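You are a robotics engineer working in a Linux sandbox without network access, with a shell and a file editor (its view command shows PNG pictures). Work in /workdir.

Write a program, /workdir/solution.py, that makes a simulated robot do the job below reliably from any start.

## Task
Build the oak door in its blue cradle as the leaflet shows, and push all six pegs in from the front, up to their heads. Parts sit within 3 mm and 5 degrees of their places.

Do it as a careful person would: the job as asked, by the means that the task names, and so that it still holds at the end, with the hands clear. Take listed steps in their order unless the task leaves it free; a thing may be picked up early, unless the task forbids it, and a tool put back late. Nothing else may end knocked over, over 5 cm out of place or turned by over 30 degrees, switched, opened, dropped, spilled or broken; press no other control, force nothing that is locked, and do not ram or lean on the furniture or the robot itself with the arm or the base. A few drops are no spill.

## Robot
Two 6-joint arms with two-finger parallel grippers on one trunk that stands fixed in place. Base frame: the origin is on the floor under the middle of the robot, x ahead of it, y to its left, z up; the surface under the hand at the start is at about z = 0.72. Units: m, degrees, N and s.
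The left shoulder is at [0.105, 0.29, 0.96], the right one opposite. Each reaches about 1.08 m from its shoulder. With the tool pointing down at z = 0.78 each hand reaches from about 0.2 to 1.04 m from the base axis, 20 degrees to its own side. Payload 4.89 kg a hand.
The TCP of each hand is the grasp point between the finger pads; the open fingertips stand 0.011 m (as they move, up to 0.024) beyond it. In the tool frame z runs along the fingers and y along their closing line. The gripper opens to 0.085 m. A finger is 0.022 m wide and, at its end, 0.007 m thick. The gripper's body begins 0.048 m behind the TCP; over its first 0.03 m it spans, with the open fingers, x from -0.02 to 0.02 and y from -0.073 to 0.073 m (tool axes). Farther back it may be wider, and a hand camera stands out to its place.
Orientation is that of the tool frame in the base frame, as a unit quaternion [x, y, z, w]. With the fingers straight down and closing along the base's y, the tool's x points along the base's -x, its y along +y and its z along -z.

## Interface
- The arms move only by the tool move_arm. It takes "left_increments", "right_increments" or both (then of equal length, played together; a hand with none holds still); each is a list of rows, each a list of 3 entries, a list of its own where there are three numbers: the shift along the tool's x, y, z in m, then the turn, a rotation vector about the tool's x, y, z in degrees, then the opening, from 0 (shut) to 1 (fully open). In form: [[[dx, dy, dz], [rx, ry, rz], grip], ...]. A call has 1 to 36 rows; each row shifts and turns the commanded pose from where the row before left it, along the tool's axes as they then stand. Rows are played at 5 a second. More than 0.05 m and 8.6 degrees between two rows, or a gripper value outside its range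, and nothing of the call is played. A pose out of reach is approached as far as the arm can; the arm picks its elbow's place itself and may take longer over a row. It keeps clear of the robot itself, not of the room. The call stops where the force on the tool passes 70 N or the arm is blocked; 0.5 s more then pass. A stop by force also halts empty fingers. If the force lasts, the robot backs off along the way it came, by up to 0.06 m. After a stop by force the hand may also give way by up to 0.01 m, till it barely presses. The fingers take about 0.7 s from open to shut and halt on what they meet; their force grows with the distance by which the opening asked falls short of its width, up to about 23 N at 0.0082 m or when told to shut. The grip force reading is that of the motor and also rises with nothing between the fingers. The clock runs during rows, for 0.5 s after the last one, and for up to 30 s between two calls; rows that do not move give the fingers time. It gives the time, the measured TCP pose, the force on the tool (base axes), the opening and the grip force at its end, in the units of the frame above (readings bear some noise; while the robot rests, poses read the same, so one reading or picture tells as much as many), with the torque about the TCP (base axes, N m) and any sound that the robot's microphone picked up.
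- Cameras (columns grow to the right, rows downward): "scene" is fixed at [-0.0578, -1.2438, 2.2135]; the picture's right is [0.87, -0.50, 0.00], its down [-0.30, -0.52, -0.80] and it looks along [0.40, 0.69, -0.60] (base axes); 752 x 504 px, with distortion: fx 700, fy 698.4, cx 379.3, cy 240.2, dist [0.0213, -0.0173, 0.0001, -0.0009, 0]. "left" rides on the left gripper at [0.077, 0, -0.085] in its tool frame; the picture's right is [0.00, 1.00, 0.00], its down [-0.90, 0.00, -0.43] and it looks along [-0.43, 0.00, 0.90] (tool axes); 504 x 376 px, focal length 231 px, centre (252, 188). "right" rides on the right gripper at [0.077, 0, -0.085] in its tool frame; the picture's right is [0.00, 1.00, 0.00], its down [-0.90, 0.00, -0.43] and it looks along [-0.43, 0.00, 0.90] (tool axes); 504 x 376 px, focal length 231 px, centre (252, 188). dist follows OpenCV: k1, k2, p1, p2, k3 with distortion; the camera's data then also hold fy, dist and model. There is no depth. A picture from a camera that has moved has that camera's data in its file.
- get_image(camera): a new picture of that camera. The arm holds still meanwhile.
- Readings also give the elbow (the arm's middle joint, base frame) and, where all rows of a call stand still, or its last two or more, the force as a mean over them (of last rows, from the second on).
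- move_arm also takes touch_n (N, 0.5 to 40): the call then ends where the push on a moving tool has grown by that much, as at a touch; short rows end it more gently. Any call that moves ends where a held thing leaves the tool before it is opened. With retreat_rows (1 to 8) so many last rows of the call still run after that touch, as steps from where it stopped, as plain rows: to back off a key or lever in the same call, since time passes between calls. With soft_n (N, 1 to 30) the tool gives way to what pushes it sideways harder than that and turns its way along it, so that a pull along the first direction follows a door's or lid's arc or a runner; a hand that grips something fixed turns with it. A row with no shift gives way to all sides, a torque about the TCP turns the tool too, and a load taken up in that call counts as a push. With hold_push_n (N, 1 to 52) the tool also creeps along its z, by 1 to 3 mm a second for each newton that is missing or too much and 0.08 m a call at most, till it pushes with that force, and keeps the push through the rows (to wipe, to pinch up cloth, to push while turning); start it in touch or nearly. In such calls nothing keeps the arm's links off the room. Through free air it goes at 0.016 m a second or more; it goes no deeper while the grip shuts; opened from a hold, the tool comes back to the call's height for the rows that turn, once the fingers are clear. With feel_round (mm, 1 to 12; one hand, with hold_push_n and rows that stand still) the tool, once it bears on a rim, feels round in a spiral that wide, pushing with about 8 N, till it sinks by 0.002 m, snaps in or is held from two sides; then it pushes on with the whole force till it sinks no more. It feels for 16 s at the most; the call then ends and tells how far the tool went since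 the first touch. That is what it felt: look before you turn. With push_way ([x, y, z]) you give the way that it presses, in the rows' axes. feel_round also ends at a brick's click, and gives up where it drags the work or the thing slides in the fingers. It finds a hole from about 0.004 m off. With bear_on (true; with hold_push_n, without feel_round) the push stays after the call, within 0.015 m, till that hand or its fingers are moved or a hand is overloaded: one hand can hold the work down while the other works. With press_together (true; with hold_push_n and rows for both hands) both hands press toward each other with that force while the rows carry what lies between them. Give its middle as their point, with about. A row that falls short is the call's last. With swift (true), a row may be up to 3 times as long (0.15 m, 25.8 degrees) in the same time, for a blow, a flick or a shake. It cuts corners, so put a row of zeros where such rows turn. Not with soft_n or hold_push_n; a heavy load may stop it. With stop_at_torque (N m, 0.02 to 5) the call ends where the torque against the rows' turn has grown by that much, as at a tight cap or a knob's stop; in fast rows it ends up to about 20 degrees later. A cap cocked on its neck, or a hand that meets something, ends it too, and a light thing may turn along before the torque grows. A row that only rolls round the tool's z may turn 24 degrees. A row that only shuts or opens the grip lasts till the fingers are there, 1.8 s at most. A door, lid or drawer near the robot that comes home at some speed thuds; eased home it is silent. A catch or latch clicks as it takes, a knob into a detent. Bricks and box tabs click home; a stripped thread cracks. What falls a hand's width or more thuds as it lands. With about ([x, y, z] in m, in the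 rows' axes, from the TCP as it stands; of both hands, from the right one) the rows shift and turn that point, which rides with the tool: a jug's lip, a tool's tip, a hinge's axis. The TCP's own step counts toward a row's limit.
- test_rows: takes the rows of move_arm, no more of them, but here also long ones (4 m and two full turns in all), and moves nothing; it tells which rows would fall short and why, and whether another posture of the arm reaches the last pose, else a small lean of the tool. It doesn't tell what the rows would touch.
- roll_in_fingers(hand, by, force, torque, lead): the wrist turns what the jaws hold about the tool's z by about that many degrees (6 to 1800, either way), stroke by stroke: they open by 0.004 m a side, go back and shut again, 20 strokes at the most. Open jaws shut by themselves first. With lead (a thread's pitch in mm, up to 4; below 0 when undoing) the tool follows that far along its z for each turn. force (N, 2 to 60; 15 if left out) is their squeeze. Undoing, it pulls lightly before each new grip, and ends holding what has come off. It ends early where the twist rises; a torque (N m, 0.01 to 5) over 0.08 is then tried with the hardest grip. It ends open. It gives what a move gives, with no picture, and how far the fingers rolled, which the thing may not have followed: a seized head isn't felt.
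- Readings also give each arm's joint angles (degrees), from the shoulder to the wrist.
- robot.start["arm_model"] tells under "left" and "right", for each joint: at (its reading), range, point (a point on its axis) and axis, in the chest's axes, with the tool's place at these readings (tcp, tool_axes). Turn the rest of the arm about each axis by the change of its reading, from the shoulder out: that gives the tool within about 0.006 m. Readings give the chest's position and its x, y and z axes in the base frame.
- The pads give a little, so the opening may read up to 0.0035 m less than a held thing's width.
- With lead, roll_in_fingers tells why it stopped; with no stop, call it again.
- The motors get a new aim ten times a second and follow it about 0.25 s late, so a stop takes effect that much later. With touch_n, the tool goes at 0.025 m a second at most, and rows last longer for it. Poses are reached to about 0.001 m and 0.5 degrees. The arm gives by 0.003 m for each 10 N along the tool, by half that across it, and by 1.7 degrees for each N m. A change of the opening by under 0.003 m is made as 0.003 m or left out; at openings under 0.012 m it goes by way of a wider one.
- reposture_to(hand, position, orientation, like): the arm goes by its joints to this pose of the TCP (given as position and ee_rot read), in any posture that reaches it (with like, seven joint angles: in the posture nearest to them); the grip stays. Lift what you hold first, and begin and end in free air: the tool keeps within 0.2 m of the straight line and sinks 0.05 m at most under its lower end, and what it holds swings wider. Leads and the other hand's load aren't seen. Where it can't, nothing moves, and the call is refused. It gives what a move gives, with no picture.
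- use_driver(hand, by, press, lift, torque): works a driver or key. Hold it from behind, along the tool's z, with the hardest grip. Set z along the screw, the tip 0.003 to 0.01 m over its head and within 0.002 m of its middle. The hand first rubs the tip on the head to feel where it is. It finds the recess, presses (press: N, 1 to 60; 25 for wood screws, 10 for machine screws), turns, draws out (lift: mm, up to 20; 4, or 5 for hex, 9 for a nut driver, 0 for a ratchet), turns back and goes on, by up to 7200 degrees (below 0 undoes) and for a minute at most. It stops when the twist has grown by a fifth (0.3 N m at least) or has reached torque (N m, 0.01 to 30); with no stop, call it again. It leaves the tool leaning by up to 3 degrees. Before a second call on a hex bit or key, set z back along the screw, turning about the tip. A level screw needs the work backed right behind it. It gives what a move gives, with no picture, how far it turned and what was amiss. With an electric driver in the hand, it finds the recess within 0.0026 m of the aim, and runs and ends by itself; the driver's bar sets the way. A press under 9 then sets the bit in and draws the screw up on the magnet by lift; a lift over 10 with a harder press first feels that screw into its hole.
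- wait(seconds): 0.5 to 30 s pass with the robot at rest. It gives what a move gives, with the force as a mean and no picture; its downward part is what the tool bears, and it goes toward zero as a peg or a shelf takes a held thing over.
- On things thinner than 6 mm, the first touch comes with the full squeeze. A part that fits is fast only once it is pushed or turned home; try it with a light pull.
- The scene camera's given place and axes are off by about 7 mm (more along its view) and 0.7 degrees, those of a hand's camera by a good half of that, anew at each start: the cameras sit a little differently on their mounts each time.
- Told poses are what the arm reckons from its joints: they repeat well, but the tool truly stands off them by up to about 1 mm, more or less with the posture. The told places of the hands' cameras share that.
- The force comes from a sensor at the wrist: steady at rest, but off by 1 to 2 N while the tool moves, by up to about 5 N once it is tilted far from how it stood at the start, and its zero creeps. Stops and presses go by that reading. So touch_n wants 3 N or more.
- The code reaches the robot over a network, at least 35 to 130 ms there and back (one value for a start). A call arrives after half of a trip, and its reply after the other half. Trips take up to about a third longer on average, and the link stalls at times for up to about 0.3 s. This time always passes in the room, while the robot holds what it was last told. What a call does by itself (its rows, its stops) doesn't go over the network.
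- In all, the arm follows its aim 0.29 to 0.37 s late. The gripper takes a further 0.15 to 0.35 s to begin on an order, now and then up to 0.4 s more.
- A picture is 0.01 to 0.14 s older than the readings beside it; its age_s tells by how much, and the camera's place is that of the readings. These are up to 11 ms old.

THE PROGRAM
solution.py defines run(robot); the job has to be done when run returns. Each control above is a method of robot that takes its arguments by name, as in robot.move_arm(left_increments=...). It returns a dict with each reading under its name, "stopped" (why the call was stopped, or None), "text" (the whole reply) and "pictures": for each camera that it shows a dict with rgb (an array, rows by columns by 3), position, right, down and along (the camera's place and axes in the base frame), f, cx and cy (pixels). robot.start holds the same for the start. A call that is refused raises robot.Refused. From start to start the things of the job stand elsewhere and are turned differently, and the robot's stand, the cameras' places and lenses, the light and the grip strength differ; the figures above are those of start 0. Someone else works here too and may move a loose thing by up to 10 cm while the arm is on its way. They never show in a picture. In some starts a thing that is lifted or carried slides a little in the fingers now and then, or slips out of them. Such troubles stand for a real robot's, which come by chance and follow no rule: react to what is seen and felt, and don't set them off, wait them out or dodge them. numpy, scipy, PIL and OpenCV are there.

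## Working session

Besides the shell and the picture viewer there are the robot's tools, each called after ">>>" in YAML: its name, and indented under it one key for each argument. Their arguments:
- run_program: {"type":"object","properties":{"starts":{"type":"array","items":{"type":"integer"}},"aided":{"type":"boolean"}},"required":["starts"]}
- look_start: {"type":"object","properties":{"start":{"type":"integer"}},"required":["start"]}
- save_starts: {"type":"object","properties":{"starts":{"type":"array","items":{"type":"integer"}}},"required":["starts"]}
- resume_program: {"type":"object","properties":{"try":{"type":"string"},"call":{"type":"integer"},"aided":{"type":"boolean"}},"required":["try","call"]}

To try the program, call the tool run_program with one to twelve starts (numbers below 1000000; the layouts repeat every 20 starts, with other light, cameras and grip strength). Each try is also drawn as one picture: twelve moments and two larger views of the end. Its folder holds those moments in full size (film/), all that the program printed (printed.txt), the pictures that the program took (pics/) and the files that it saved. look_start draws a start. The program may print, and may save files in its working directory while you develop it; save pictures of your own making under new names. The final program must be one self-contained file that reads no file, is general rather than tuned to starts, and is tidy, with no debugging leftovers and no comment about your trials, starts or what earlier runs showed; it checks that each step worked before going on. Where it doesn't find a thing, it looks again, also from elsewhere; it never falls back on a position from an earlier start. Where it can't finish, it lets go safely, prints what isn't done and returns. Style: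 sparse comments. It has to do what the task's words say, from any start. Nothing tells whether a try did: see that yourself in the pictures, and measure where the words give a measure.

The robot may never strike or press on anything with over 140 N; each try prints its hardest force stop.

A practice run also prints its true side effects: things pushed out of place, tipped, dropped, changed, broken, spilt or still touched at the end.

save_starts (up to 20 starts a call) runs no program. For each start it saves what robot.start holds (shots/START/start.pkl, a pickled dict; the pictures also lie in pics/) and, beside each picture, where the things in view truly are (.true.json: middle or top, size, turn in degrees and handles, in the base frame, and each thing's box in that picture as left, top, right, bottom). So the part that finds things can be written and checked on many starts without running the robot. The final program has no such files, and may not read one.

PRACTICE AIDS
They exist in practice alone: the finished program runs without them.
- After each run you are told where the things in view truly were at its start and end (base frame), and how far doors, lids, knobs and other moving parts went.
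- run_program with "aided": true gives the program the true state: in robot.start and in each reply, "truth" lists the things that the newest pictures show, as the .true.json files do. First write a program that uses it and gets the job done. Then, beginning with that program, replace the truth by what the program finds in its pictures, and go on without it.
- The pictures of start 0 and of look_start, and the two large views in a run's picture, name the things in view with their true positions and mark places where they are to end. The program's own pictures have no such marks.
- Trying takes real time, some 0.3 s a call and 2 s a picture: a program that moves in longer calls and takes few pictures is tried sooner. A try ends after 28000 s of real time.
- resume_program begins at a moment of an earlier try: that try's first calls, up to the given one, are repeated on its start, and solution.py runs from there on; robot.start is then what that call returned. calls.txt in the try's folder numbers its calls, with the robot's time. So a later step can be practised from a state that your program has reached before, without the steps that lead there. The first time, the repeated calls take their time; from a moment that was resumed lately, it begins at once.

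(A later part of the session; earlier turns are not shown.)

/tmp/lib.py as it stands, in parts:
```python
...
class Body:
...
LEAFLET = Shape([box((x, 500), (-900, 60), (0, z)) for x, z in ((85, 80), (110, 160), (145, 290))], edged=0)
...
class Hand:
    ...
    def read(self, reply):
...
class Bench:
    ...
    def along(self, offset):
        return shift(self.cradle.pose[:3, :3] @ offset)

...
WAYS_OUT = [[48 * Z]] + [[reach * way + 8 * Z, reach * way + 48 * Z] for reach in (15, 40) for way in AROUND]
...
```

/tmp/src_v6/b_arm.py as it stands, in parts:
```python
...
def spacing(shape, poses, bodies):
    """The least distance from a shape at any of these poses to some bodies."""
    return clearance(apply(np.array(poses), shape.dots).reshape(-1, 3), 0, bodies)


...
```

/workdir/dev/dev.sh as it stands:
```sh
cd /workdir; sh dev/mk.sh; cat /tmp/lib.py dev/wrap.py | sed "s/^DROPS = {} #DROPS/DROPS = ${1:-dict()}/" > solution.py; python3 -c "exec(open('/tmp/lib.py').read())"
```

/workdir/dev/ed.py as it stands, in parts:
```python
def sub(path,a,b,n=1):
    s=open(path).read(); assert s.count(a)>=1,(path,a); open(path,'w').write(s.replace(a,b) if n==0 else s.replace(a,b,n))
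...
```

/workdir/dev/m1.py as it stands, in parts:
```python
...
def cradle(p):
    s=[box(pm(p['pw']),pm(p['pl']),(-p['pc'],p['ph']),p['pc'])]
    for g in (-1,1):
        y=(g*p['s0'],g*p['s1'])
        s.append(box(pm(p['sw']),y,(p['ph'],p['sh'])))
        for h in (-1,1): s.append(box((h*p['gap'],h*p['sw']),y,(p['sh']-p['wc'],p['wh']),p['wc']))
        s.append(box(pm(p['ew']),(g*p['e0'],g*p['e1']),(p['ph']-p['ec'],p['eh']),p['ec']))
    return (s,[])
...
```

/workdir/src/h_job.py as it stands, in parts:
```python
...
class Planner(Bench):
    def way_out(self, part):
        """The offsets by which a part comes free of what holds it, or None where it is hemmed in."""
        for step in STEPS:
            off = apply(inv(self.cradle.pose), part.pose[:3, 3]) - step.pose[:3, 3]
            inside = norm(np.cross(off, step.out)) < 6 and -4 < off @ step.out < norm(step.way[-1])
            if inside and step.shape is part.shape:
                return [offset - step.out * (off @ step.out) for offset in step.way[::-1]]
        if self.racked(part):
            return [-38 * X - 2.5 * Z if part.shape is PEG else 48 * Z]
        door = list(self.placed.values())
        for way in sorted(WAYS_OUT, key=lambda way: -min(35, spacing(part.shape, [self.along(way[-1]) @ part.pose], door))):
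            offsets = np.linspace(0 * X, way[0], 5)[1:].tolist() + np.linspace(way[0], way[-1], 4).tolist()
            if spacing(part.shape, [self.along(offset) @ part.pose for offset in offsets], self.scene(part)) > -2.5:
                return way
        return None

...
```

```bash
cd /workdir; cp -r src /tmp/src_v7; python3 - <<'E'
exec(open('dev/ed.py').read())
sub(H,'''        door = list(self.placed.values())
        for way in sorted(WAYS_OUT, key=lambda way: -min(35, spacing(part.shape, [self.along(way[-1]) @ part.pose], door))):
''','''        tall = [Body(LEAFLET, self.cradle.pose), *self.placed.values()]
        for way in sorted(WAYS_OUT, key=lambda way: -min(35, spacing(part.shape, [self.along(way[-1]) @ part.pose], tall))):
''')
E
cat src/b_arm.py src/c_vision.py; cat dev/t7.py
```

```text
# ---------------------------------------------------------------- arm model and path planning

UPPER, FORE, OFFSET, WRIST, TOOL = 425, 392, 134, 100, 242
LIMITS = np.array([[-165, 165], [-90, 107], [13, 158], [-60, 265], [20, 160], [-171, 171]])
JOINT_WEIGHTS = np.array([1, 1, 1, 0.5, 0.4, 0.25])
OPEN = 85
ROUGH_HAND = np.array([(0, 0, -10, 55), (0, 0, -70, 75), (75, 0, -100, 35), (0, 0, -140, 50), (0, 0, -200, 45)])


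def fingertip(width):
    """How far the fingertips stand beyond the TCP."""
    return np.sqrt(57.2 ** 2 - (width / 2 - 5.5) ** 2) - 32.9


@lru_cache(None)
def hand_balls(width):
    """The hand as spheres (x, y, z, radius) in the tool frame, and how many of them are the fingers'."""
    half, tip = width / 2, fingertip(width)
    balls = []
    for s in SIDES:
        balls += [(x, s * (half + 3.6), tip - z, 3.7) for x in (-7.5, 0, 7.5) for z in np.linspace(3.5, 35, 6)]
        balls += [(x, s * (half + 9), tip - z, 4.5) for x in (-4, 4) for z in np.linspace(10, 35, 4)]
        balls += [(x, s * (half + y), tip - 44, 8) for x in (-11.5, 0, 11.5) for y in (9, 18, 27)]
        for t in np.linspace(0, 1, 5):
            outer = s * ((half + 23) * (1 - t) + (54 + 0.11 * width) * t)
            balls += [(x, outer, tip - 46 - 45 * t, 9) for x in (-10, 0, 10)]
    fingers = len(balls)
    balls += [(x, y, -58, 10) for x in (-10, 0, 10) for y in (-16, 0, 16)]
    balls += [(0, y, -78, 21) for y in (-22, 0, 22)]
    balls += [(27 * np.cos(a), 27 * np.sin(a), -105, 11) for a in np.arange(12) * np.pi / 6]
    balls += [(0, 0, -z, 41) for z in (128, 150, 175, 200)]
    balls += [(83, 0, -97, 22), (58, 0, -112, 10), (44, 0, -118, 10)]
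    balls += [(-43, y, -z, 15) for y in (-10, 10) for z in (91, 110)]
    return np.array(balls, float), fingers


def carried_balls(shape, pose):
    """Spheres along the edges of a held part."""
    points = [a + (b - a) * t for lo, hi in shape.bounds for a, b in itertools.combinations(box(*zip(lo, hi)), 2)
              if np.count_nonzero(a != b) == 1 for t in np.linspace(0, 1, int(norm(b - a) // 25) + 2)]
    points = np.unique(np.round(points, 1), axis=0)
    return np.c_[apply(pose, points), np.zeros(len(points))]


class Chain:
    """Kinematics of one arm; the right one is the left one's mirror image."""

    def __init__(self, side, base):
        self.mirror = np.array([1, 1 if side == "left" else -1, 1])
        self.base = np.asarray(base)

    def joints(self, T):
        """The joint angles for a tool pose, or None beyond the arm's reach or limits."""
        x, z = T[:3, 0] * self.mirror, T[:3, 2] * self.mirror
        w = (T[:3, 3] - self.base) * self.mirror - TOOL * z
        if np.hypot(*w[:2]) < 2 * OFFSET:
            return None
        heading = np.arctan2(w[1], w[0]) + np.arcsin(OFFSET / np.hypot(*w[:2]))
        h = np.array([np.cos(heading), np.sin(heading), 0])
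        n = np.cross(h, Z)
        a = np.cross(n, z)
        a /= norm(a) + 1e-12
        u, v = (w - WRIST * a) @ h, (w - WRIST * a) @ Z
        bend = (u * u + v * v - UPPER ** 2 - FORE ** 2) / (2 * UPPER * FORE)
        if abs(bend) > 1:
            return None
        elbow = np.arccos(bend)
        lift = np.arctan2(u, v) - np.arctan2(FORE * np.sin(elbow), UPPER + FORE * bend)
        q = np.degrees([-heading, lift, elbow, lift + elbow + np.arctan2(a[2], a @ h),
                        np.arccos(np.clip(n @ z, -1, 1)), np.arctan2(np.cross(a, x) @ z, -a @ x)])
        return q if ((q > LIMITS[:, 0]) & (q < LIMITS[:, 1])).all() else None

    def forward(self, qs):
        """Tool poses for rows of joint angles, with the centres and radii of spheres round the links."""
        q = np.radians(np.atleast_2d(qs)).T[..., None]
        sin, cos = np.sin, np.cos
        h = cos(q[0]) * X - sin(q[0]) * Y
        n = np.cross(h, Z)
        elbow = UPPER * (sin(q[1]) * h + cos(q[1]) * Z)
        wrist = elbow + FORE * (sin(q[1] + q[2]) * h + cos(q[1] + q[2]) * Z)
        a = cos(q[3] - q[1] - q[2]) * h + sin(q[3] - q[1] - q[2]) * Z
        z = cos(q[4]) * n + sin(q[4]) * np.cross(a, n)
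        x = sin(q[5]) * np.cross(z, a) - cos(q[5]) * a
        knee = wrist + OFFSET * n
        centre = knee + WRIST * a
        links = [(138 * n + t * elbow, 90) for t in np.linspace(0.2, 1, 7)]
        links += [(elbow + t * (wrist - elbow), 60) for t in np.linspace(0, 1, 9)]
        links += [(wrist - 30 * n, 52), (wrist + 50 * n, 48), (knee, 50), (knee - 30 * a, 48), (knee + 50 * a, 46),
                  (centre, 50), (centre - 25 * z, 48)]
        T = np.tile(np.eye(4), (len(h), 1, 1))
        T[:, :3, 0], T[:, :3, 2] = x * self.mirror, z * self.mirror
        T[:, :3, 1] = np.cross(T[:, :3, 2], T[:, :3, 0])
        T[:, :3, 3] = (centre + TOOL * z) * self.mirror + self.base
        return T, np.stack([p for p, _ in links], 1) * self.mirror + self.base, np.array([r for _, r in links])

    def balls(self, qs, tool_balls):
        T, links, radii = self.forward(qs)
        centres = np.concatenate([apply(T, tool_balls[:, :3]), links], 1)
        return centres.reshape(-1, 3), np.tile(np.r_[tool_balls[:, 3], radii], len(T))


def distances(centres, radii, bodies):
    """The distance from each of some spheres to the nearest of some bodies."""
    least = np.full(len(centres), np.inf)
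    for body in bodies:
        local = apply(inv(body.pose), centres)
        for lo, hi in body.shape.bounds:
            out = np.maximum(lo - local, local - hi)
            least = np.minimum(least, np.sqrt((out.clip(0) ** 2).sum(1)) + out.max(1).clip(None, 0))
    return least - radii


def clearance(centres, radii, bodies):
    return distances(centres, radii, bodies).min()


def spacing(shape, poses, bodies):
    """The least distance from a shape at any of these poses to some bodies."""
    return clearance(apply(np.array(poses), shape.dots).reshape(-1, 3), 0, bodies)


def gaps(some, others):
    """The distance from each of some spheres to the nearest of some others, up to 100."""
    (centres, radii), (other_centres, other_radii) = some, others
    outside = np.maximum(other_centres.min(0) - centres, centres - other_centres.max(0)).max(1)
    near, least = outside < 150 + radii, np.full(len(centres), 100.0)
    least[near] = (cdist(centres[near], other_centres) - other_radii - radii[near, None]).min(1, initial=100)
    return least


def gap(some, others):
    return gaps(some, others).min()


def joint_line(a, b, step):
    return np.linspace(a, b, int(np.ceil(abs((b - a) * JOINT_WEIGHTS).max() / step)) + 1)


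def find_path(chain, start, goal, rooms):
    """Joint waypoints to the goal, over and around what is in the way; rooms(qs) are their clearances."""
    first, last = rooms([start, goal])
    needed = np.clip(0.7 * min(first, last) - 1, 0.3, 12)
    if last < needed:
        return None

    def free(a, b):
        line = joint_line(a, b, 0.8)
        least = np.minimum(needed, first - 1 + 2 * abs((line - start) * JOINT_WEIGHTS).max(1))
        return (rooms(line[::5]) >= least[::5]).all() and (rooms(line) >= least).all()

    if free(start, goal):
        return [start, goal]
    nodes = [start, goal]
    for T in chain.forward([start, goal, (start + goal) / 2])[0]:
        moves = itertools.product((0, -60, -150), (0, -130, 130), (0, 60, 150, 260))
        poses = [shift(move) @ T for move in moves if move[0] or move[2]]
        poses += [shift(25, 0, up) @ T for up in (40, 150)] + [T @ shift(-back * Z) for back in (50, 150)]
        nodes += [q for q in map(chain.joints, poses) if q is not None and rooms([q])[0] >= needed + 2]
    lengths, checked = cdist(nodes * JOINT_WEIGHTS, nodes * JOINT_WEIGHTS, "chebyshev") + 8, set()
    for _ in range(300):
        before, route = dijkstra(lengths, indices=1, return_predecessors=True)[1], [0]
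        while before[route[-1]] >= 0:
            route.append(before[route[-1]])
        if route[-1] != 1:
            break
        for i, j in zip(route, route[1:]):
            if (i, j) not in checked and not free(nodes[i], nodes[j]):
                lengths[i, j] = lengths[j, i] = np.inf
                break
            checked.add((i, j))
        else:
            return [nodes[i] for i in route]
    return None


# ---------------------------------------------------------------- fitting shapes to pictures

ARM_ERROR = (0.5, 0.1)
COARSE, FINE = (4, 3, 2, 1.5, 1, 1), (2, 1.5, 1, 0.8)


@lru_cache(None)
def hand_shape(width):
    """What a hand hides from the cameras, with the edges of its pads as lines."""
    half, tip = width / 2, fingertip(width)
    solids, lines = [box(38, 42, (-240, -78)), box(20, 45, (-78, -48))], []
    for s in SIDES:
        solids += [box(11, (s * half, s * (half + 8)), (tip - 38, tip + 1)),
                   box(11, (s * (half + 8), s * (half + 16)), (tip - 38, tip)),
                   np.r_[box(21, (s * (half + 1), s * (half + 30)), (tip - 50, tip - 37)),
                         box(21, (s * 10, s * 72), (tip - 95, tip - 85))]]
        lines += [[(11, s * (half + 1.5), tip - 37.7), (11, s * (half + 1.5), tip - 6.7)],
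                  [(11, s * (half + 6.65), tip - 37.7), (11, s * (half + 6.65), tip - 13.7)],
                  [(11, s * (half + 1.5), tip - 37.7), (11, s * (half + 6.65), tip - 37.7)]]
    return Shape(solids, lines, piece=4, edged=0)


def camera_pose(picture):
    return frame(np.multiply(picture["position"], 1000), picture["right"], picture["down"], picture["along"])


class View:
    """A picture from a hand's camera, with the pose of that hand."""

    def __init__(self, picture, mount, hands):
        self.image = np.asarray(picture["rgb"], np.float32)
        self.focal, self.centre = picture["f"], np.array([picture["cx"], picture["cy"]]) - 0.5
        self.mount, self.hands, self.hand = mount, hands, hands[0]

    def camera(self):
        return self.hand.pose @ self.mount.pose

    def project(self, points):
        local = apply(inv(self.camera()), points)
        return local[..., :2] / np.maximum(local[..., 2:], 1) * self.focal + self.centre

    def eye(self):
        return self.camera()[:3, 3]

    def shows(self, points, bodies):
        pixels = self.project(points)
        shown = ((pixels > 5) & (pixels < np.subtract(self.image.shape[1::-1], 6))).all(1)
        shown[shown] = ~hidden(self.eye(), points[shown], self.hands + bodies)
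        return shown

    def covered(self, bodies):
        """A mask of the pixels that these bodies take up."""
        rows, columns = self.image.shape[:2]
        pixels = np.dstack(np.meshgrid(np.arange(0.5, columns, 2), np.arange(0.5, rows, 2)))
        rays = np.c_[(pixels.reshape(-1, 2) - self.centre) / self.focal, np.ones(pixels.size // 2)]
        mask = hidden(self.eye(), apply(self.camera(), 2000 * rays), bodies).reshape(pixels.shape[:2])
        return cv2.dilate(cv2.resize(mask.astype(np.float32), (columns, rows)), np.ones((3, 3)))

    def edges(self, points, steps, reach):
        """For each piece of edge: the nearest edge in the picture, its normal and how clear it is."""
        pixels, along = self.project(points), self.project(points + steps / 2) - self.project(points - steps / 2)
        length = norm(along, axis=1) + 1e-6
        normals = along[:, ::-1] * (-1, 1) / length[:, None]
        offsets = np.arange(-2 * reach - 2, 2 * reach + 2.01, 0.25)
        grid = (pixels[:, None, None] + along[:, None, None] * np.linspace(-0.4, 0.4, 7)[:, None, None]
                + normals[:, None, None] * offsets[:, None]).astype(np.float32).reshape(len(points), -1, 2)
        samples = cv2.remap(self.image, grid, None, cv2.INTER_CUBIC, borderMode=cv2.BORDER_REPLICATE)
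        profile = samples.reshape(len(points), 7, -1, 3).mean(1)
        slope = 4 * norm(gaussian_filter1d(profile, 2, axis=1, order=1, mode="nearest"), axis=2)
        before, here, after = slope[:, :-2], slope[:, 1:-1], slope[:, 2:]
        merit = here * ((here > before) & (here >= after)) * np.exp(-0.5 * (offsets[1:-1] / reach) ** 2)
        best = np.arange(len(points)), merit.argmax(1)
        before, here, after = before[best], here[best], after[best]
        offset = offsets[1:-1][best[1]] + (before - after) / np.minimum(before - 2 * here + after, -1e-6) / 8
        clear = np.clip((here - 4) / 25, 0, 1) * (merit[best] > 0)
        return np.where(clear > 0, offset, 0), normals, clear, np.clip((length - 1) / 6, 0, 1)

    def outline(self, body, scene):
        points, steps = apply(body.pose, body.shape.points), body.shape.steps @ body.pose[:3, :3].T
        rays = body.shape.points - apply(inv(body.pose), self.eye())
        shown = abs((rays * body.shape.normals).sum(1)) < 0.2 * norm(rays, axis=1)
        if body is not self.hand:
            shown[shown] = self.shows(points[shown], list(dict.fromkeys([body] + scene)))
        return points[shown], steps[shown]

    def match(self, body, scene, reach):
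        points, steps = self.outline(body, scene)
        return (points, *self.edges(points, steps, reach)) if len(points) else None

    @cached_property
    def grain(self):
        """The direction of the picture's edges as a doubled angle, weighted by how clear they are."""
        smooth = np.log(cv2.GaussianBlur(self.image, (0, 0), 0.7) + 20)
        across, down = (cv2.Sobel(smooth, -1, *way) / 8 for way in ((1, 0), (0, 1)))
        field = np.dstack([(down ** 2 - across ** 2).sum(2), (-2 * across * down).sum(2)])
        return cv2.GaussianBlur(field / (norm(field, axis=2, keepdims=True) + 0.002), (0, 0), 0.7)

    def sweep(self, body, scene, motions):
        """How well a body's edges agree with the picture after each of many small motions, and the most they could."""
        points, steps = self.outline(body, scene)
        if not len(points):
            return np.zeros(len(motions)), 0
        along = (self.project(points + steps / 2) - self.project(points - steps / 2)) @ (1, 1j) + 1e-6
        size = np.minimum(abs(along), 8)
        wanted = size * (along / abs(along)) ** 2
        scores = []
        for some in np.array_split(motions, len(motions) // 2000 + 1):
            seen = cv2.remap(self.grain, self.project(apply(some, points)).astype(np.float32), None, cv2.INTER_LINEAR)
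            scores.append(seen[..., 0] @ wanted.real + seen[..., 1] @ wanted.imag)
        return np.concatenate(scores), size.sum()


def lattice(reach, step=2):
    """Twists on a grid round zero."""
    reach = np.r_[reach, np.zeros(6 - len(reach))]
    axes = [np.arange(-(r // s), r // s + 1) * s for r, s in zip(reach, np.broadcast_to(step, 6))]
    return np.stack(np.meshgrid(*axes), -1).reshape(-1, 6)


def snap(views, body, scene, twists, about=np.eye(4), reluctance=0):
    """Moves a body by the twist after which its edges agree best with the pictures, and tells how well they do."""
    motions = about @ twist(twists) @ inv(about)
    scores, most = map(sum, zip(*(view.sweep(body, scene, motions) for view in views)))
    sizes = norm(twists / (abs(twists).max(0) + 1e-6), axis=1)
    best = (scores - reluctance * sizes * (most + 1)).argmax()
    body.pose = motions[best] @ body.pose
    return scores[best] / (most + 40)


def evidence(views, body, scene):
    """Grows with each edge that the pictures show and shrinks with each that they don't."""
    score, most = map(sum, zip(*(view.sweep(body, scene, np.eye(4)[None]) for view in views)))
    return score[0] - 0.2 * most


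def hollowness(views, body, scene):
    """How much darker than their rims a body's holes and grooves show."""
    mouths, rims = np.transpose(HOLLOWS[body.shape], (1, 0, 2))
    points, total = apply(body.pose, [mouths, mouths + rims, mouths - rims]), 0
    for view in views:
        shown = view.shows(points.reshape(-1, 3), [body] + scene).reshape(3, -1).all(0)
        pixels = view.project(points).astype(np.float32)
        light = np.log(cv2.remap(view.image, pixels, None, cv2.INTER_LINEAR).sum(2) + 20)
        weights = shown * np.clip(norm(pixels[1] - pixels[0], axis=1) / 2 - 0.7, 0, 1)
        total += (np.clip(light[1:].min(0) - light[0], 0, 0.6) - 0.15) @ weights
    return total


def align_mount(views):
    """Shifts a camera on its mount until the finger pads show where they are."""
    shifts = twist(lattice((11, 11, 20), 1))
    scores = sum(view.sweep(view.hand, [], view.camera() @ shifts @ inv(view.camera()))[0] for view in views)
    views[0].mount.pose = views[0].mount.pose @ inv(shifts[scores.argmax()])


def firmness(sigma, within=np.eye(4)):
    """Inverse covariance of a body's pose, from how far it may shift and turn in a frame that it stands within."""
    rates = np.array([untwist(within @ twist(1e-3 * way) @ inv(within)) for way in np.eye(6)]) * 1e3
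    return rates / np.repeat(sigma, 6 // len(sigma)) ** 2 @ rates.T


def fit(views, loose, scene, anchors=(), reaches=FINE, arm_error=ARM_ERROR):
    """Moves the loose bodies, given with how far they may be off, until their edges lie on those seen."""
    bodies = [b for b in loose if b.shape] + list(anchors)
    scene = list(dict.fromkeys(scene + bodies))
    loose = {**loose, **{view.hand: arm_error for view in views}}
    slot = {body: slice(6 * i, 6 * i + 6) for i, body in enumerate(loose)}
    prior = block_diag(*(sigma if np.ndim(sigma) == 2 else firmness(sigma) for sigma in loose.values()))
    first = {body: inv(body.pose) for body in loose}
    for reach in reaches:
        rows = [np.zeros((0, len(prior) + 2))]
        for view in views:
            camera = view.camera()
            for body in bodies + [view.hand] * (view.mount in loose):
                found = view.match(body, scene, reach)
                if found is None:
                    continue
                points, offsets, normals, clear, size = found
                local = apply(inv(camera), points)
                pull = np.c_[normals, -(normals * local[:, :2]).sum(1) / local[:, 2]] * view.focal / local[:, 2:]
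                block = np.c_[np.zeros((len(points), len(prior))), offsets, clear * size / (1 + clear @ size / 30)]
                for mover, T, sign in ((body, body.pose, 1), (view.hand, view.hand.pose, -1), (view.mount, camera, -1)):
                    if mover in loose:
                        g = pull @ camera[:3, :3].T @ T[:3, :3]
                        block[:, slot[mover]] += sign * np.c_[g, np.radians(np.cross(apply(inv(T), points), g))]
                rows.append(block)
        rows = np.vstack(rows)
        J, offsets, weights = rows[:, :-2], rows[:, -2], rows[:, -1]
        moved, step = np.concatenate([untwist(first[b] @ b.pose) for b in loose]), np.zeros(len(prior))
        for _ in range(6):
            weighted = J.T * (4 * weights / (1 + ((J @ step - offsets) / (0.45 * reach)) ** 2) ** 2)
            step = np.linalg.solve(weighted @ J + prior, weighted @ offsets - prior @ moved)
        for body in loose:
            body.pose = body.pose @ twist(step[slot[body]])


def support(views, body, scene):
    """The share of a body's edges that the pictures bear out, and how many pieces of edge do so."""
    good = total = 0
    for view in views:
        found = view.match(body, scene, 1)
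        if found:
            _, offsets, _, clear, size = found
            good += (np.sqrt(clear) * np.exp(-(offsets / 0.8) ** 2)) @ size
            total += size.sum()
    return good / (total + 1), good
exec(open('/workdir/dev/ld.py').read())
class R: pass
def world(k):
    robot=R(); robot.start=pickle.load(open(f'/workdir/shots/{k}/start.pkl','rb'))
    job=Job(robot); C=job.cradle.pose=trueC(k); job.seen=True
    for t in json.load(open(f'/workdir/shots/{k}/pics/000_left.true.json'))['things']:
        if 'stile' in t['name']: job.loose.append(Body(STILE,shift(np.array(t['centre'])*1000+.5*Z)@turn(Z,t['yaw']+90)@turn(Y,t['tilt'])))
    for sh,p in [(END_RAIL,(-180,290,103)),(END_RAIL,(-80,290,103)),(CENTRE_RAIL,(20,290,103)),(PANEL,(-50,-320,78.5)),(PANEL,(30,-320,78.5))]+[(PEG,(-149.3,-425+38*i,33)) for i in range(6)]:
        job.loose.append(Body(sh,C@shift(p)@turn(Y,-4*(sh is PEG)))); job.racks.append(Body(RACKS[sh],C@shift(p)))
    for h in job.hands: h.brink=C[0,3]-250
    return job
OUT=[]
def play(self,poses,**o):
    self.aim=self.pose=poses[-1]; q=self.chain.joints(self.pose); self.angles=self.angles if q is None else q
    if self.opening>0: self.width=self.opening
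    else: self.width=self.want
    if self.load: self.load.pose=self.pose@self.hold
    if o.get('touch_n') and self.load and self.sj.step_out is not None: pass
Hand.play=play; Hand.look=lambda self,*a: 'view'
snap=lambda *a,**k:1; fit=lambda *a,**k:None; support=lambda *a:(1,1)
turn_right=lambda *a:None; Job.measure=lambda *a:1; Job.find_in_fingers=lambda *a:None
class FV:
    def __init__(s,h): s.hand=Body(None,h.pose)
Hand.look=lambda self,*a: FV(self)
_pick=Job.pick
def pick(self,part,plan):
    plan.hand.want=plan.width; plan.hand.sj=self; self.step_out=None; OUT.append('%s%s%.1f'%('>'*bool(plan.hand.other.load),plan.hand.side[0],plan.cost)); return _pick(self,part,plan)
Job.pick=pick
def insert(self,hand,step,aside): hand.play([self.seat(step,hand.hold)]); return True
Job.insert=insert
_w=Job.witness
def witness(self,hand,step):
    v=_w(self,hand,step); OUT.append('' if len(v)>1 else '(NONE)'); return v
Job.witness=witness
_sd=Job.set_down
def sd(self,*a): OUT.append('DOWN'); return _sd(self,*a)
Job.set_down=sd
def dry(job,n=60):
    for h in job.hands: job.park(h)
    for _ in range(n):
        steps=job.due(); done=len(job.placed)
        if not steps: break
        try: job.advance(steps)
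        except Trouble as e: OUT.append(steps[0].name+' !! '+str(e)); break
        if len(job.placed)>done: OUT.append('|')
if __name__=='__main__':
  for k in map(int,sys.argv[1:]):
    job=world(k); t=time.time(); OUT.clear(); dry(job)
    print(k,' '.join(filter(None,OUT)),round(time.time()-t,1),flush=True)
```

```bash
cd /workdir; export OMP_NUM_THREADS=1 OPENBLAS_NUM_THREADS=1; sh dev/dev.sh; (python3 dev/t7.py 0 1 2 3 & python3 dev/t7.py 4 5 6 13; wait) 2>&1 | cut -c1-300
```

```text
0 l0.0 | l0.0 | l2.2 | l0.0 | l2.1 | l6.6 | l1.1 | l2.4 | l2.4 | l2.4 | l2.4 | l2.6 | l2.7 | 21.0
4 r0.3 | l0.0 | r6.7 | l2.0 | r6.3 | r3.0 | r2.1 | r2.5 | r2.4 | r2.4 | r2.5 | r2.4 | r2.4 | 22.6
1 l0.0 | l0.0 | l2.9 | l0.0 | l4.7 | r4.4 | l1.0 | l2.9 | r2.8 | r2.4 | l3.3 | r2.8 | r2.4 | 19.3
5 l0.0 | l0.0 | l1.1 | l0.0 | l0.0 | l0.0 | l0.0 | l2.6 | l2.4 | l2.4 | l2.4 | l2.4 | l2.5 | 24.3
2 l0.0 | l0.0 | l2.4 | l0.0 | l0.1 | l2.5 | l0.0 | l2.4 | l2.4 | l2.5 | l2.6 | l2.7 | l2.8 | 18.3
6 l1.2 | l0.0 | l3.3 | l0.0 | l1.6 | l6.6 | l0.0 | l2.5 | l2.7 | r2.6 | l2.9 | l3.1 | r2.6 | 17.4
3 l0.0 | l0.0 | l3.6 | l0.0 | l3.7 | r0.6 >l4.3 | l1.8 | l2.4 | l2.5 | l2.6 | l2.8 | l2.9 | l3.0 | 22.9
13 l2.1 | l0.0 | l4.4 | l0.0 | l7.2 | r0.5 >l6.8 | l2.1 | l2.7 | l2.8 | r2.4 | l3.1 | l3.2 | r2.4 | 20.4
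```

>>> run_program:
  starts: [80,81,82,83,84,85,86,87,88,89,90,91]

```text
start 80: the program ran to its end; ended at 729 s after 324 calls; force stops 0; side effects: none; picture: runs/027_start80/film.png
truly, at the start (base frame, m): grooved door stile middle [0.76, 0.354, 0.742], turned -92.0 degrees; grooved door stile middle [0.683, 0.317, 0.742], turned -91.0 degrees; end door rail middle [0.71, 0.64, 0.823], turned -90.0 degrees; centre door rail middle [0.91, 0.64, 0.823], turned -90.0 degrees; end door rail middle [0.81, 0.64, 0.823], turned -90.0 degrees; raised door panel middle [0.84, 0.03, 0.798], turned -90.0 degrees; raised door panel middle [0.92, 0.03, 0.798], turned -90.0 degrees; square headed peg middle [0.741, 0.115, 0.753], turned -90.0 degrees; square headed peg middle [0.741, 0.077, 0.753], turned -90.0 degrees; square headed peg middle [0.741, 0.039, 0.753], turned -90.0 degrees; square headed peg middle [0.741, 0.001, 0.753], turned -90.0 degrees; square headed peg middle [0.741, -0.037, 0.753], turned -90.0 degrees; square headed peg middle [0.741, -0.075, 0.753], turned -90.0 degrees
truly, at the end (base frame, m): grooved door stile middle [0.89, 0.351, 0.792], turned -90.0 degrees; grooved door stile middle [0.89, 0.351, 0.968], turned -90.0 degrees; end door rail middle [0.89, 0.508, 0.88], turned -90.0 degrees; centre door rail middle [0.89, 0.351, 0.88], turned -90.0 degrees; end door rail middle [0.89, 0.194, 0.88], turned 90.0 degrees; raised door panel middle [0.89, 0.431, 0.879], turned 90.0 degrees; raised door panel middle [0.89, 0.271, 0.879], turned -90.0 degrees; square headed peg middle [0.882, 0.508, 0.798], turned -89.0 degrees; square headed peg middle [0.882, 0.35, 0.798], turned -90.0 degrees; square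 headed peg middle [0.882, 0.193, 0.798], turned -91.0 degrees; square headed peg middle [0.881, 0.508, 0.962], turned -87.0 degrees; square headed peg middle [0.882, 0.351, 0.962], turned -89.0 degrees; square headed peg middle [0.882, 0.193, 0.962], turned -90.0 degrees
The door is built and all six pegs are in.

start 81: the program ran to its end; ended at 1188 s after 544 calls; force stops 0; side effects: none; picture: runs/027_start81/film.png
truly, at the start (base frame, m): grooved door stile middle [0.738, 0.156, 0.742], turned -104.0 degrees; grooved door stile middle [0.619, 0.093, 0.742], turned -101.0 degrees; end door rail middle [0.66, 0.39, 0.823], turned -90.0 degrees; centre door rail middle [0.86, 0.39, 0.823], turned -90.0 degrees; end door rail middle [0.76, 0.39, 0.823], turned -90.0 degrees; raised door panel middle [0.79, -0.22, 0.798], turned -90.0 degrees; raised door panel middle [0.87, -0.22, 0.798], turned -90.0 degrees; square headed peg middle [0.691, -0.135, 0.753], turned -90.0 degrees; square headed peg middle [0.691, -0.173, 0.753], turned -90.0 degrees; square headed peg middle [0.691, -0.211, 0.753], turned -90.0 degrees; square headed peg middle [0.691, -0.249, 0.753], turned -90.0 degrees; square headed peg middle [0.691, -0.287, 0.753], turned -90.0 degrees; square headed peg middle [0.691, -0.325, 0.753], turned -90.0 degrees
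truly, at the end (base frame, m): grooved door stile middle [0.84, 0.1, 0.792], turned -90.0 degrees; grooved door stile middle [0.84, 0.1, 0.967], turned 90.0 degrees; end door rail middle [0.84, 0.258, 0.88], turned -90.0 degrees; centre door rail middle [0.84, 0.1, 0.88], turned -90.0 degrees; end door rail middle [0.84, -0.058, 0.88], turned 90.0 degrees; raised door panel middle [0.84, 0.178, 0.879], turned -90.0 degrees; raised door panel middle [0.84, 0.022, 0.879], turned -90.0 degrees; square headed peg middle [0.832, 0.258, 0.798], turned -91.0 degrees; square headed peg middle [0.832, 0.1, 0.798], turned -91.0 degrees; square headed peg middle [0.832, -0.057, 0.798], turned -90.0 degrees; square headed peg middle [0.832, -0.057, 0.962], turned 136.0 degrees; square headed peg middle [0.831, 0.257, 0.962], turned -87.0 degrees; square headed peg middle [0.832, 0.1, 0.962], turned 91.0 degrees
The door is built and all six pegs are in.

start 82: the program ran to its end; ended at 1149 s after 496 calls; force stops 0; side effects: none; picture: runs/027_start82/film.png
truly, at the start (base frame, m): grooved door stile middle [0.716, 0.345, 0.742], turned -97.0 degrees; grooved door stile middle [0.625, 0.341, 0.742], turned -100.0 degrees; end door rail middle [0.66, 0.59, 0.823], turned -90.0 degrees; centre door rail middle [0.86, 0.59, 0.823], turned -90.0 degrees; end door rail middle [0.76, 0.59, 0.823], turned -90.0 degrees; raised door panel middle [0.79, -0.02, 0.798], turned -90.0 degrees; raised door panel middle [0.87, -0.02, 0.798], turned -90.0 degrees; square headed peg middle [0.691, 0.065, 0.753], turned -90.0 degrees; square headed peg middle [0.691, 0.027, 0.753], turned -90.0 degrees; square headed peg middle [0.691, -0.011, 0.753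], turned -90.0 degrees; square headed peg middle [0.691, -0.049, 0.753], turned -90.0 degrees; square headed peg middle [0.691, -0.087, 0.753], turned -90.0 degrees; square headed peg middle [0.691, -0.125, 0.753], turned -90.0 degrees
truly, at the end (base frame, m): grooved door stile middle [0.84, 0.3, 0.967], turned 90.0 degrees; grooved door stile middle [0.84, 0.3, 0.792], turned -90.0 degrees; end door rail middle [0.84, 0.458, 0.88], turned -90.0 degrees; centre door rail middle [0.84, 0.3, 0.88], turned -90.0 degrees; end door rail middle [0.84, 0.142, 0.88], turned 90.0 degrees; raised door panel middle [0.84, 0.378, 0.879], turned -90.0 degrees; raised door panel middle [0.84, 0.22, 0.879], turned -90.0 degrees; square headed peg middle [0.832, 0.458, 0.798], turned -90.0 degrees; square headed peg middle [0.832, 0.3, 0.798], turned -90.0 degrees; square headed peg middle [0.832, 0.142, 0.798], turned -90.0 degrees; square headed peg middle [0.831, 0.458, 0.962], turned 89.0 degrees; square headed peg middle [0.832, 0.3, 0.962], turned -89.0 degrees; square headed peg middle [0.832, 0.142, 0.962], turned -87.0 degrees
The door is built and all six pegs are in.

start 83: the program ran to its end; ended at 1056 s after 473 calls; force stops 0; side effects: none; picture: runs/027_start83/film.png
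truly, at the start (base frame, m): grooved door stile middle [0.799, 0.225, 0.742], turned -98.0 degrees; grooved door stile middle [0.707, 0.282, 0.742], turned -89.0 degrees; end door rail middle [0.71, 0.54, 0.823], turned -90.0 degrees; centre door rail middle [0.91, 0.54, 0.823], turned -90.0 degrees; end door rail middle [0.81, 0.54, 0.823], turned -90.0 degrees; raised door panel middle [0.84, -0.07, 0.798], turned -90.0 degrees; raised door panel middle [0.92, -0.07, 0.798], turned -90.0 degrees; square headed peg middle [0.741, 0.015, 0.753], turned -90.0 degrees; square headed peg middle [0.741, -0.023, 0.753], turned -90.0 degrees; square headed peg middle [0.741, -0.061, 0.753], turned -90.0 degrees; square headed peg middle [0.741, -0.099, 0.753], turned -90.0 degrees; square headed peg middle [0.741, -0.137, 0.753], turned -90.0 degrees; square headed peg middle [0.741, -0.175, 0.753], turned -90.0 degrees
truly, at the end (base frame, m): grooved door stile middle [0.89, 0.251, 0.792], turned -90.0 degrees; grooved door stile middle [0.89, 0.251, 0.968], turned 90.0 degrees; end door rail middle [0.89, 0.408, 0.88], turned -90.0 degrees; centre door rail middle [0.89, 0.251, 0.88], turned -90.0 degrees; end door rail middle [0.89, 0.093, 0.88], turned 90.0 degrees; raised door panel middle [0.89, 0.329, 0.879], turned -90.0 degrees; raised door panel middle [0.89, 0.172, 0.879], turned -90.0 degrees; square headed peg middle [0.882, 0.408, 0.798], turned -90.0 degrees; square headed peg middle [0.882, 0.251, 0.798], turned -90.0 degrees; square headed peg middle [0.882, 0.093, 0.962], turned -89.0 degrees; square headed peg middle [0.882, 0.094, 0.798], turned -91.0 degrees; square headed peg middle [0.881, 0.409, 0.962], turned -92.0 degrees; square headed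 peg middle [0.882, 0.251, 0.962], turned -91.0 degrees
The door is built and all six pegs are in.

start 84: the program ran to its end; ended at 1730 s after 904 calls; force stops 0; side effects: none; picture: runs/027_start84/film.png
truly, at the start (base frame, m): grooved door stile middle [0.767, -0.119, 0.742], turned -91.0 degrees; grooved door stile middle [0.677, -0.142, 0.742], turned -85.0 degrees; end door rail middle [0.71, 0.14, 0.823], turned -90.0 degrees; centre door rail middle [0.91, 0.14, 0.823], turned -90.0 degrees; end door rail middle [0.81, 0.14, 0.823], turned -90.0 degrees; raised door panel middle [0.84, -0.47, 0.798], turned -90.0 degrees; raised door panel middle [0.92, -0.47, 0.798], turned -90.0 degrees; square headed peg middle [0.741, -0.385, 0.753], turned -90.0 degrees; square headed peg middle [0.741, -0.423, 0.753], turned -90.0 degrees; square headed peg middle [0.741, -0.461, 0.753], turned -90.0 degrees; square headed peg middle [0.741, -0.499, 0.753], turned -90.0 degrees; square headed peg middle [0.741, -0.537, 0.753], turned -90.0 degrees; square headed peg middle [0.741, -0.575, 0.753], turned -90.0 degrees
truly, at the end (base frame, m): grooved door stile middle [0.89, -0.149, 0.792], turned -90.0 degrees; grooved door stile middle [0.89, -0.149, 0.967], turned 90.0 degrees; end door rail middle [0.89, 0.009, 0.88], turned -90.0 degrees; centre door rail middle [0.89, -0.149, 0.88], turned -90.0 degrees; end door rail middle [0.89, -0.306, 0.88], turned 90.0 degrees; raised door panel middle [0.89, -0.07, 0.879], turned 90.0 degrees; raised door panel middle [0.89, -0.228, 0.879], turned 90.0 degrees; square headed peg middle [0.881, 0.009, 0.798], turned -91.0 degrees; square headed peg middle [0.882, -0.149, 0.798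], turned -91.0 degrees; square headed peg middle [0.881, -0.307, 0.798], turned -88.0 degrees; square headed peg middle [0.881, 0.009, 0.962], turned -92.0 degrees; square headed peg middle [0.881, -0.148, 0.962], turned -92.0 degrees; square headed peg middle [0.882, -0.306, 0.962], turned -91.0 degrees
The door is built and all six pegs are in.

start 85: the program ran to its end; ended at 747 s after 334 calls; force stops 0; side effects: none; picture: runs/027_start85/film.png
truly, at the start (base frame, m): grooved door stile middle [0.617, 0.467, 0.742], turned -91.0 degrees; grooved door stile middle [0.525, 0.415, 0.742], turned -75.0 degrees; end door rail middle [0.56, 0.69, 0.823], turned -90.0 degrees; centre door rail middle [0.76, 0.69, 0.823], turned -90.0 degrees; end door rail middle [0.66, 0.69, 0.823], turned -90.0 degrees; raised door panel middle [0.69, 0.08, 0.798], turned -90.0 degrees; raised door panel middle [0.77, 0.08, 0.798], turned -90.0 degrees; square headed peg middle [0.591, 0.165, 0.753], turned -90.0 degrees; square headed peg middle [0.591, 0.127, 0.753], turned -90.0 degrees; square headed peg middle [0.591, 0.089, 0.753], turned -90.0 degrees; square headed peg middle [0.591, 0.051, 0.753], turned -90.0 degrees; square headed peg middle [0.591, 0.013, 0.753], turned -90.0 degrees; square headed peg middle [0.591, -0.025, 0.753], turned -90.0 degrees
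truly, at the end (base frame, m): grooved door stile middle [0.74, 0.4, 0.792], turned -90.0 degrees; grooved door stile middle [0.74, 0.401, 0.967], turned -90.0 degrees; end door rail middle [0.74, 0.558, 0.88], turned -90.0 degrees; centre door rail middle [0.74, 0.4, 0.88], turned -90.0 degrees; end door rail middle [0.74, 0.243, 0.88], turned 90.0 degrees; raised door panel middle [0.74, 0.48, 0.879], turned -90.0 degrees; raised door panel middle [0.74, 0.322, 0.879], turned -90.0 degrees; square headed peg middle [0.732, 0.558, 0.798], turned -90.0 degrees; square headed peg middle [0.732, 0.4, 0.798], turned -90.0 degrees; square headed peg middle [0.732, 0.243, 0.798], turned -90.0 degrees; square headed peg middle [0.731, 0.558, 0.962], turned -88.0 degrees; square headed peg middle [0.732, 0.4, 0.962], turned -88.0 degrees; square headed peg middle [0.732, 0.243, 0.962], turned -90.0 degrees
The door is built and all six pegs are in.

start 86: the program ran to its end; ended at 721 s after 335 calls; force stops 0; side effects: none; picture: runs/027_start86/film.png
truly, at the start (base frame, m): grooved door stile middle [0.774, 0.196, 0.742], turned -93.0 degrees; grooved door stile middle [0.605, 0.212, 0.742], turned -95.0 degrees; end door rail middle [0.66, 0.49, 0.823], turned -90.0 degrees; centre door rail middle [0.86, 0.49, 0.823], turned -90.0 degrees; end door rail middle [0.76, 0.49, 0.823], turned -90.0 degrees; raised door panel middle [0.79, -0.12, 0.798], turned -90.0 degrees; raised door panel middle [0.87, -0.12, 0.798], turned -90.0 degrees; square headed peg middle [0.691, -0.035, 0.753], turned -90.0 degrees; square headed peg middle [0.691, -0.073, 0.753], turned -90.0 degrees; square headed peg middle [0.691, -0.111, 0.753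], turned -90.0 degrees; square headed peg middle [0.691, -0.149, 0.753], turned -90.0 degrees; square headed peg middle [0.691, -0.187, 0.753], turned -90.0 degrees; square headed peg middle [0.691, -0.225, 0.753], turned -90.0 degrees
truly, at the end (base frame, m): grooved door stile middle [0.84, 0.201, 0.792], turned -90.0 degrees; grooved door stile middle [0.84, 0.201, 0.967], turned -90.0 degrees; end door rail middle [0.84, 0.358, 0.88], turned -90.0 degrees; centre door rail middle [0.84, 0.2, 0.88], turned -90.0 degrees; end door rail middle [0.84, 0.043, 0.88], turned 90.0 degrees; raised door panel middle [0.84, 0.278, 0.879], turned -90.0 degrees; raised door panel middle [0.84, 0.122, 0.879], turned -90.0 degrees; square headed peg middle [0.832, 0.358, 0.798], turned -91.0 degrees; square headed peg middle [0.832, 0.2, 0.798], turned -90.0 degrees; square headed peg middle [0.832, 0.043, 0.798], turned -91.0 degrees; square headed peg middle [0.831, 0.358, 0.962], turned -89.0 degrees; square headed peg middle [0.832, 0.201, 0.962], turned -92.0 degrees; square headed peg middle [0.832, 0.043, 0.962], turned -92.0 degrees
The door is built and all six pegs are in.

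start 87: the program ran to its end; ended at 778 s after 350 calls; force stops 0; side effects: none; picture: runs/027_start87/film.png
truly, at the start (base frame, m): grooved door stile middle [0.78, 0.378, 0.742], turned -96.0 degrees; grooved door stile middle [0.705, 0.324, 0.742], turned -93.0 degrees; end door rail middle [0.71, 0.64, 0.823], turned -90.0 degrees; centre door rail middle [0.91, 0.64, 0.823], turned -90.0 degrees; end door rail middle [0.81, 0.64, 0.823], turned -90.0 degrees; raised door panel middle [0.84, 0.03, 0.798], turned -90.0 degrees; raised door panel middle [0.92, 0.03, 0.798], turned -90.0 degrees; square headed peg middle [0.741, 0.115, 0.753], turned -90.0 degrees; square headed peg middle [0.741, 0.077, 0.753], turned -90.0 degrees; square headed peg middle [0.741, 0.039, 0.753], turned -90.0 degrees; square headed peg middle [0.741, 0.001, 0.753], turned -90.0 degrees; square headed peg middle [0.741, -0.037, 0.753], turned -90.0 degrees; square headed peg middle [0.741, -0.075, 0.753], turned -90.0 degrees
truly, at the end (base frame, m): grooved door stile middle [0.89, 0.351, 0.792], turned -90.0 degrees; grooved door stile middle [0.89, 0.351, 0.967], turned 90.0 degrees; end door rail middle [0.89, 0.508, 0.88], turned -90.0 degrees; centre door rail middle [0.89, 0.351, 0.88], turned -90.0 degrees; end door rail middle [0.89, 0.193, 0.88], turned 90.0 degrees; raised door panel middle [0.89, 0.43, 0.879], turned 90.0 degrees; raised door panel middle [0.89, 0.271, 0.879], turned -90.0 degrees; square headed peg middle [0.882, 0.508, 0.798], turned -90.0 degrees; square headed peg middle [0.882, 0.351, 0.798], turned -91.0 degrees; square headed peg middle [0.882, 0.193, 0.798], turned -90.0 degrees; square headed peg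 middle [0.881, 0.508, 0.962], turned -92.0 degrees; square headed peg middle [0.881, 0.351, 0.962], turned -89.0 degrees; square headed peg middle [0.882, 0.193, 0.962], turned -89.0 degrees
The door is built and all six pegs are in.

start 88: the program ran to its end; ended at 1298 s after 555 calls; force stops 0; side effects: none; picture: runs/027_start88/film.png
truly, at the start (base frame, m): grooved door stile middle [0.769, 0.382, 0.742], turned -87.0 degrees; grooved door stile middle [0.655, 0.363, 0.742], turned -84.0 degrees; end door rail middle [0.71, 0.64, 0.823], turned -90.0 degrees; centre door rail middle [0.91, 0.64, 0.823], turned -90.0 degrees; end door rail middle [0.81, 0.64, 0.823], turned -90.0 degrees; raised door panel middle [0.84, 0.03, 0.798], turned -90.0 degrees; raised door panel middle [0.92, 0.03, 0.798], turned -90.0 degrees; square headed peg middle [0.741, 0.115, 0.753], turned -90.0 degrees; square headed peg middle [0.741, 0.077, 0.753], turned -90.0 degrees; square headed peg middle [0.741, 0.039, 0.753], turned -90.0 degrees; square headed peg middle [0.741, 0.001, 0.753], turned -90.0 degrees; square headed peg middle [0.741, -0.037, 0.753], turned -90.0 degrees; square headed peg middle [0.741, -0.075, 0.753], turned -90.0 degrees
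truly, at the end (base frame, m): grooved door stile middle [0.89, 0.35, 0.792], turned -90.0 degrees; grooved door stile middle [0.89, 0.35, 0.967], turned -90.0 degrees; end door rail middle [0.89, 0.508, 0.88], turned -90.0 degrees; centre door rail middle [0.89, 0.351, 0.88], turned -90.0 degrees; end door rail middle [0.89, 0.192, 0.88], turned 90.0 degrees; raised door panel middle [0.89, 0.43, 0.879], turned 90.0 degrees; raised door panel middle [0.89, 0.271, 0.879], turned -90.0 degrees; square headed peg middle [0.882, 0.508, 0.798], turned -91.0 degrees; square headed peg middle [0.882, 0.35, 0.798], turned -90.0 degrees; square headed peg middle [0.881, 0.193, 0.798], turned -90.0 degrees; square headed peg middle [0.881, 0.508, 0.962], turned -88.0 degrees; square headed peg middle [0.882, 0.35, 0.962], turned -88.0 degrees; square headed peg middle [0.882, 0.193, 0.962], turned -90.0 degrees
The door is built and all six pegs are in.

start 89: the program ran to its end; ended at 739 s after 338 calls; force stops 0; side effects: none; picture: runs/027_start89/film.png
truly, at the start (base frame, m): grooved door stile middle [0.789, 0.35, 0.742], turned -98.0 degrees; grooved door stile middle [0.661, 0.373, 0.742], turned -93.0 degrees; end door rail middle [0.71, 0.64, 0.823], turned -90.0 degrees; centre door rail middle [0.91, 0.64, 0.823], turned -90.0 degrees; end door rail middle [0.81, 0.64, 0.823], turned -90.0 degrees; raised door panel middle [0.84, 0.03, 0.798], turned -90.0 degrees; raised door panel middle [0.92, 0.03, 0.798], turned -90.0 degrees; square headed peg middle [0.741, 0.115, 0.753], turned -90.0 degrees; square headed peg middle [0.741, 0.077, 0.753], turned -90.0 degrees; square headed peg middle [0.741, 0.039, 0.753],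 turned -90.0 degrees; square headed peg middle [0.741, 0.001, 0.753], turned -90.0 degrees; square headed peg middle [0.741, -0.037, 0.753], turned -90.0 degrees; square headed peg middle [0.741, -0.075, 0.753], turned -90.0 degrees
truly, at the end (base frame, m): grooved door stile middle [0.89, 0.35, 0.792], turned -90.0 degrees; grooved door stile middle [0.89, 0.35, 0.967], turned 90.0 degrees; end door rail middle [0.89, 0.507, 0.88], turned -90.0 degrees; centre door rail middle [0.89, 0.35, 0.88], turned -90.0 degrees; end door rail middle [0.89, 0.192, 0.88], turned 90.0 degrees; raised door panel middle [0.89, 0.429, 0.879], turned -90.0 degrees; raised door panel middle [0.89, 0.27, 0.879], turned -90.0 degrees; square headed peg middle [0.882, 0.508, 0.798], turned -90.0 degrees; square headed peg middle [0.882, 0.35, 0.798], turned -91.0 degrees; square headed peg middle [0.882, 0.192, 0.798], turned -89.0 degrees; square headed peg middle [0.881, 0.507, 0.962], turned -92.0 degrees; square headed peg middle [0.882, 0.35, 0.962], turned -91.0 degrees; square headed peg middle [0.882, 0.192, 0.962], turned -90.0 degrees
The door is built and all six pegs are in.

start 90: the program ran to its end; ended at 934 s after 413 calls; force stops 0; side effects: none; picture: runs/027_start90/film.png
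truly, at the start (base frame, m): grooved door stile middle [0.738, 0.177, 0.742], turned -78.0 degrees; grooved door stile middle [0.62, 0.151, 0.742], turned -92.0 degrees; end door rail middle [0.66, 0.49, 0.823], turned -90.0 degrees; centre door rail middle [0.86, 0.49, 0.823], turned -90.0 degrees; end door rail middle [0.76, 0.49, 0.823], turned -90.0 degrees; raised door panel middle [0.79, -0.12, 0.798], turned -90.0 degrees; raised door panel middle [0.87, -0.12, 0.798], turned -90.0 degrees; square headed peg middle [0.691, -0.035, 0.753], turned -90.0 degrees; square headed peg middle [0.691, -0.073, 0.753], turned -90.0 degrees; square headed peg middle [0.691, -0.111, 0.753], turned -90.0 degrees; square headed peg middle [0.691, -0.149, 0.753], turned -90.0 degrees; square headed peg middle [0.691, -0.187, 0.753], turned -90.0 degrees; square headed peg middle [0.691, -0.225, 0.753], turned -90.0 degrees
truly, at the end (base frame, m): grooved door stile middle [0.84, 0.2, 0.792], turned 90.0 degrees; grooved door stile middle [0.84, 0.2, 0.967], turned -90.0 degrees; end door rail middle [0.84, 0.358, 0.88], turned -90.0 degrees; centre door rail middle [0.84, 0.2, 0.88], turned 90.0 degrees; end door rail middle [0.84, 0.042, 0.88], turned 90.0 degrees; raised door panel middle [0.84, 0.278, 0.879], turned -90.0 degrees; raised door panel middle [0.84, 0.12, 0.879], turned -90.0 degrees; square headed peg middle [0.832, 0.358, 0.798], turned -90.0 degrees; square headed peg middle [0.832, 0.2, 0.798], turned -91.0 degrees; square headed peg middle [0.832, 0.043, 0.798], turned -90.0 degrees; square headed peg middle [0.831, 0.358, 0.962], turned -92.0 degrees; square headed peg middle [0.832, 0.2, 0.962], turned -92.0 degrees; square headed peg middle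 [0.832, 0.043, 0.962], turned -91.0 degrees
The door is built and all six pegs are in.

start 91: the program ran to its end; ended at 304 s after 125 calls; force stops 0; side effects: none; picture: runs/027_start91/film.png
truly, at the start (base frame, m): grooved door stile middle [0.748, 0.276, 0.742], turned -100.0 degrees; grooved door stile middle [0.625, 0.219, 0.742], turned -84.0 degrees; end door rail middle [0.66, 0.59, 0.823], turned -90.0 degrees; centre door rail middle [0.86, 0.59, 0.823], turned -90.0 degrees; end door rail middle [0.76, 0.59, 0.823], turned -90.0 degrees; raised door panel middle [0.79, -0.02, 0.798], turned -90.0 degrees; raised door panel middle [0.87, -0.02, 0.798], turned -90.0 degrees; square headed peg middle [0.691, 0.065, 0.753], turned -90.0 degrees; square headed peg middle [0.691, 0.027, 0.753], turned -90.0 degrees; square headed peg middle [0.691, -0.011, 0.753], turned -90.0 degrees; square headed peg middle [0.691, -0.049, 0.753], turned -90.0 degrees; square headed peg middle [0.691, -0.087, 0.753], turned -90.0 degrees; square headed peg middle [0.691, -0.125, 0.753], turned -90.0 degrees
truly, at the end (base frame, m): grooved door stile middle [0.84, 0.3, 0.792], turned -90.0 degrees; grooved door stile middle [0.625, 0.219, 0.742], turned -84.0 degrees; end door rail middle [0.84, 0.457, 0.88], turned -90.0 degrees; centre door rail middle [0.669, 0.3, 0.76], turned -93.0 degrees; end door rail middle [0.68, 0.402, 0.731], turned 179.0 degrees; raised door panel middle [0.79, -0.02, 0.798], turned -90.0 degrees; raised door panel middle [0.87, -0.02, 0.798], turned -90.0 degrees; square headed peg middle [0.691, 0.065, 0.753], turned -90.0 degrees; square headed peg middle [0.691, 0.027, 0.753], turned -90.0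 degrees; square headed peg middle [0.691, -0.011, 0.753], turned -90.0 degrees; square headed peg middle [0.691, -0.049, 0.753], turned -90.0 degrees; square headed peg middle [0.691, -0.087, 0.753], turned -90.0 degrees; square headed peg middle [0.691, -0.125, 0.753], turned -90.0 degrees
Stopped: the left hand was stopped: stopped in row 1 (left hand): the held thing left the tool; the commanded pose is now the measured one
Not done: right rail, centre rail, left panel, right panel, upper stile, lower left peg, lower centre peg, lower right peg, upper left peg, upper centre peg, upper right peg
```

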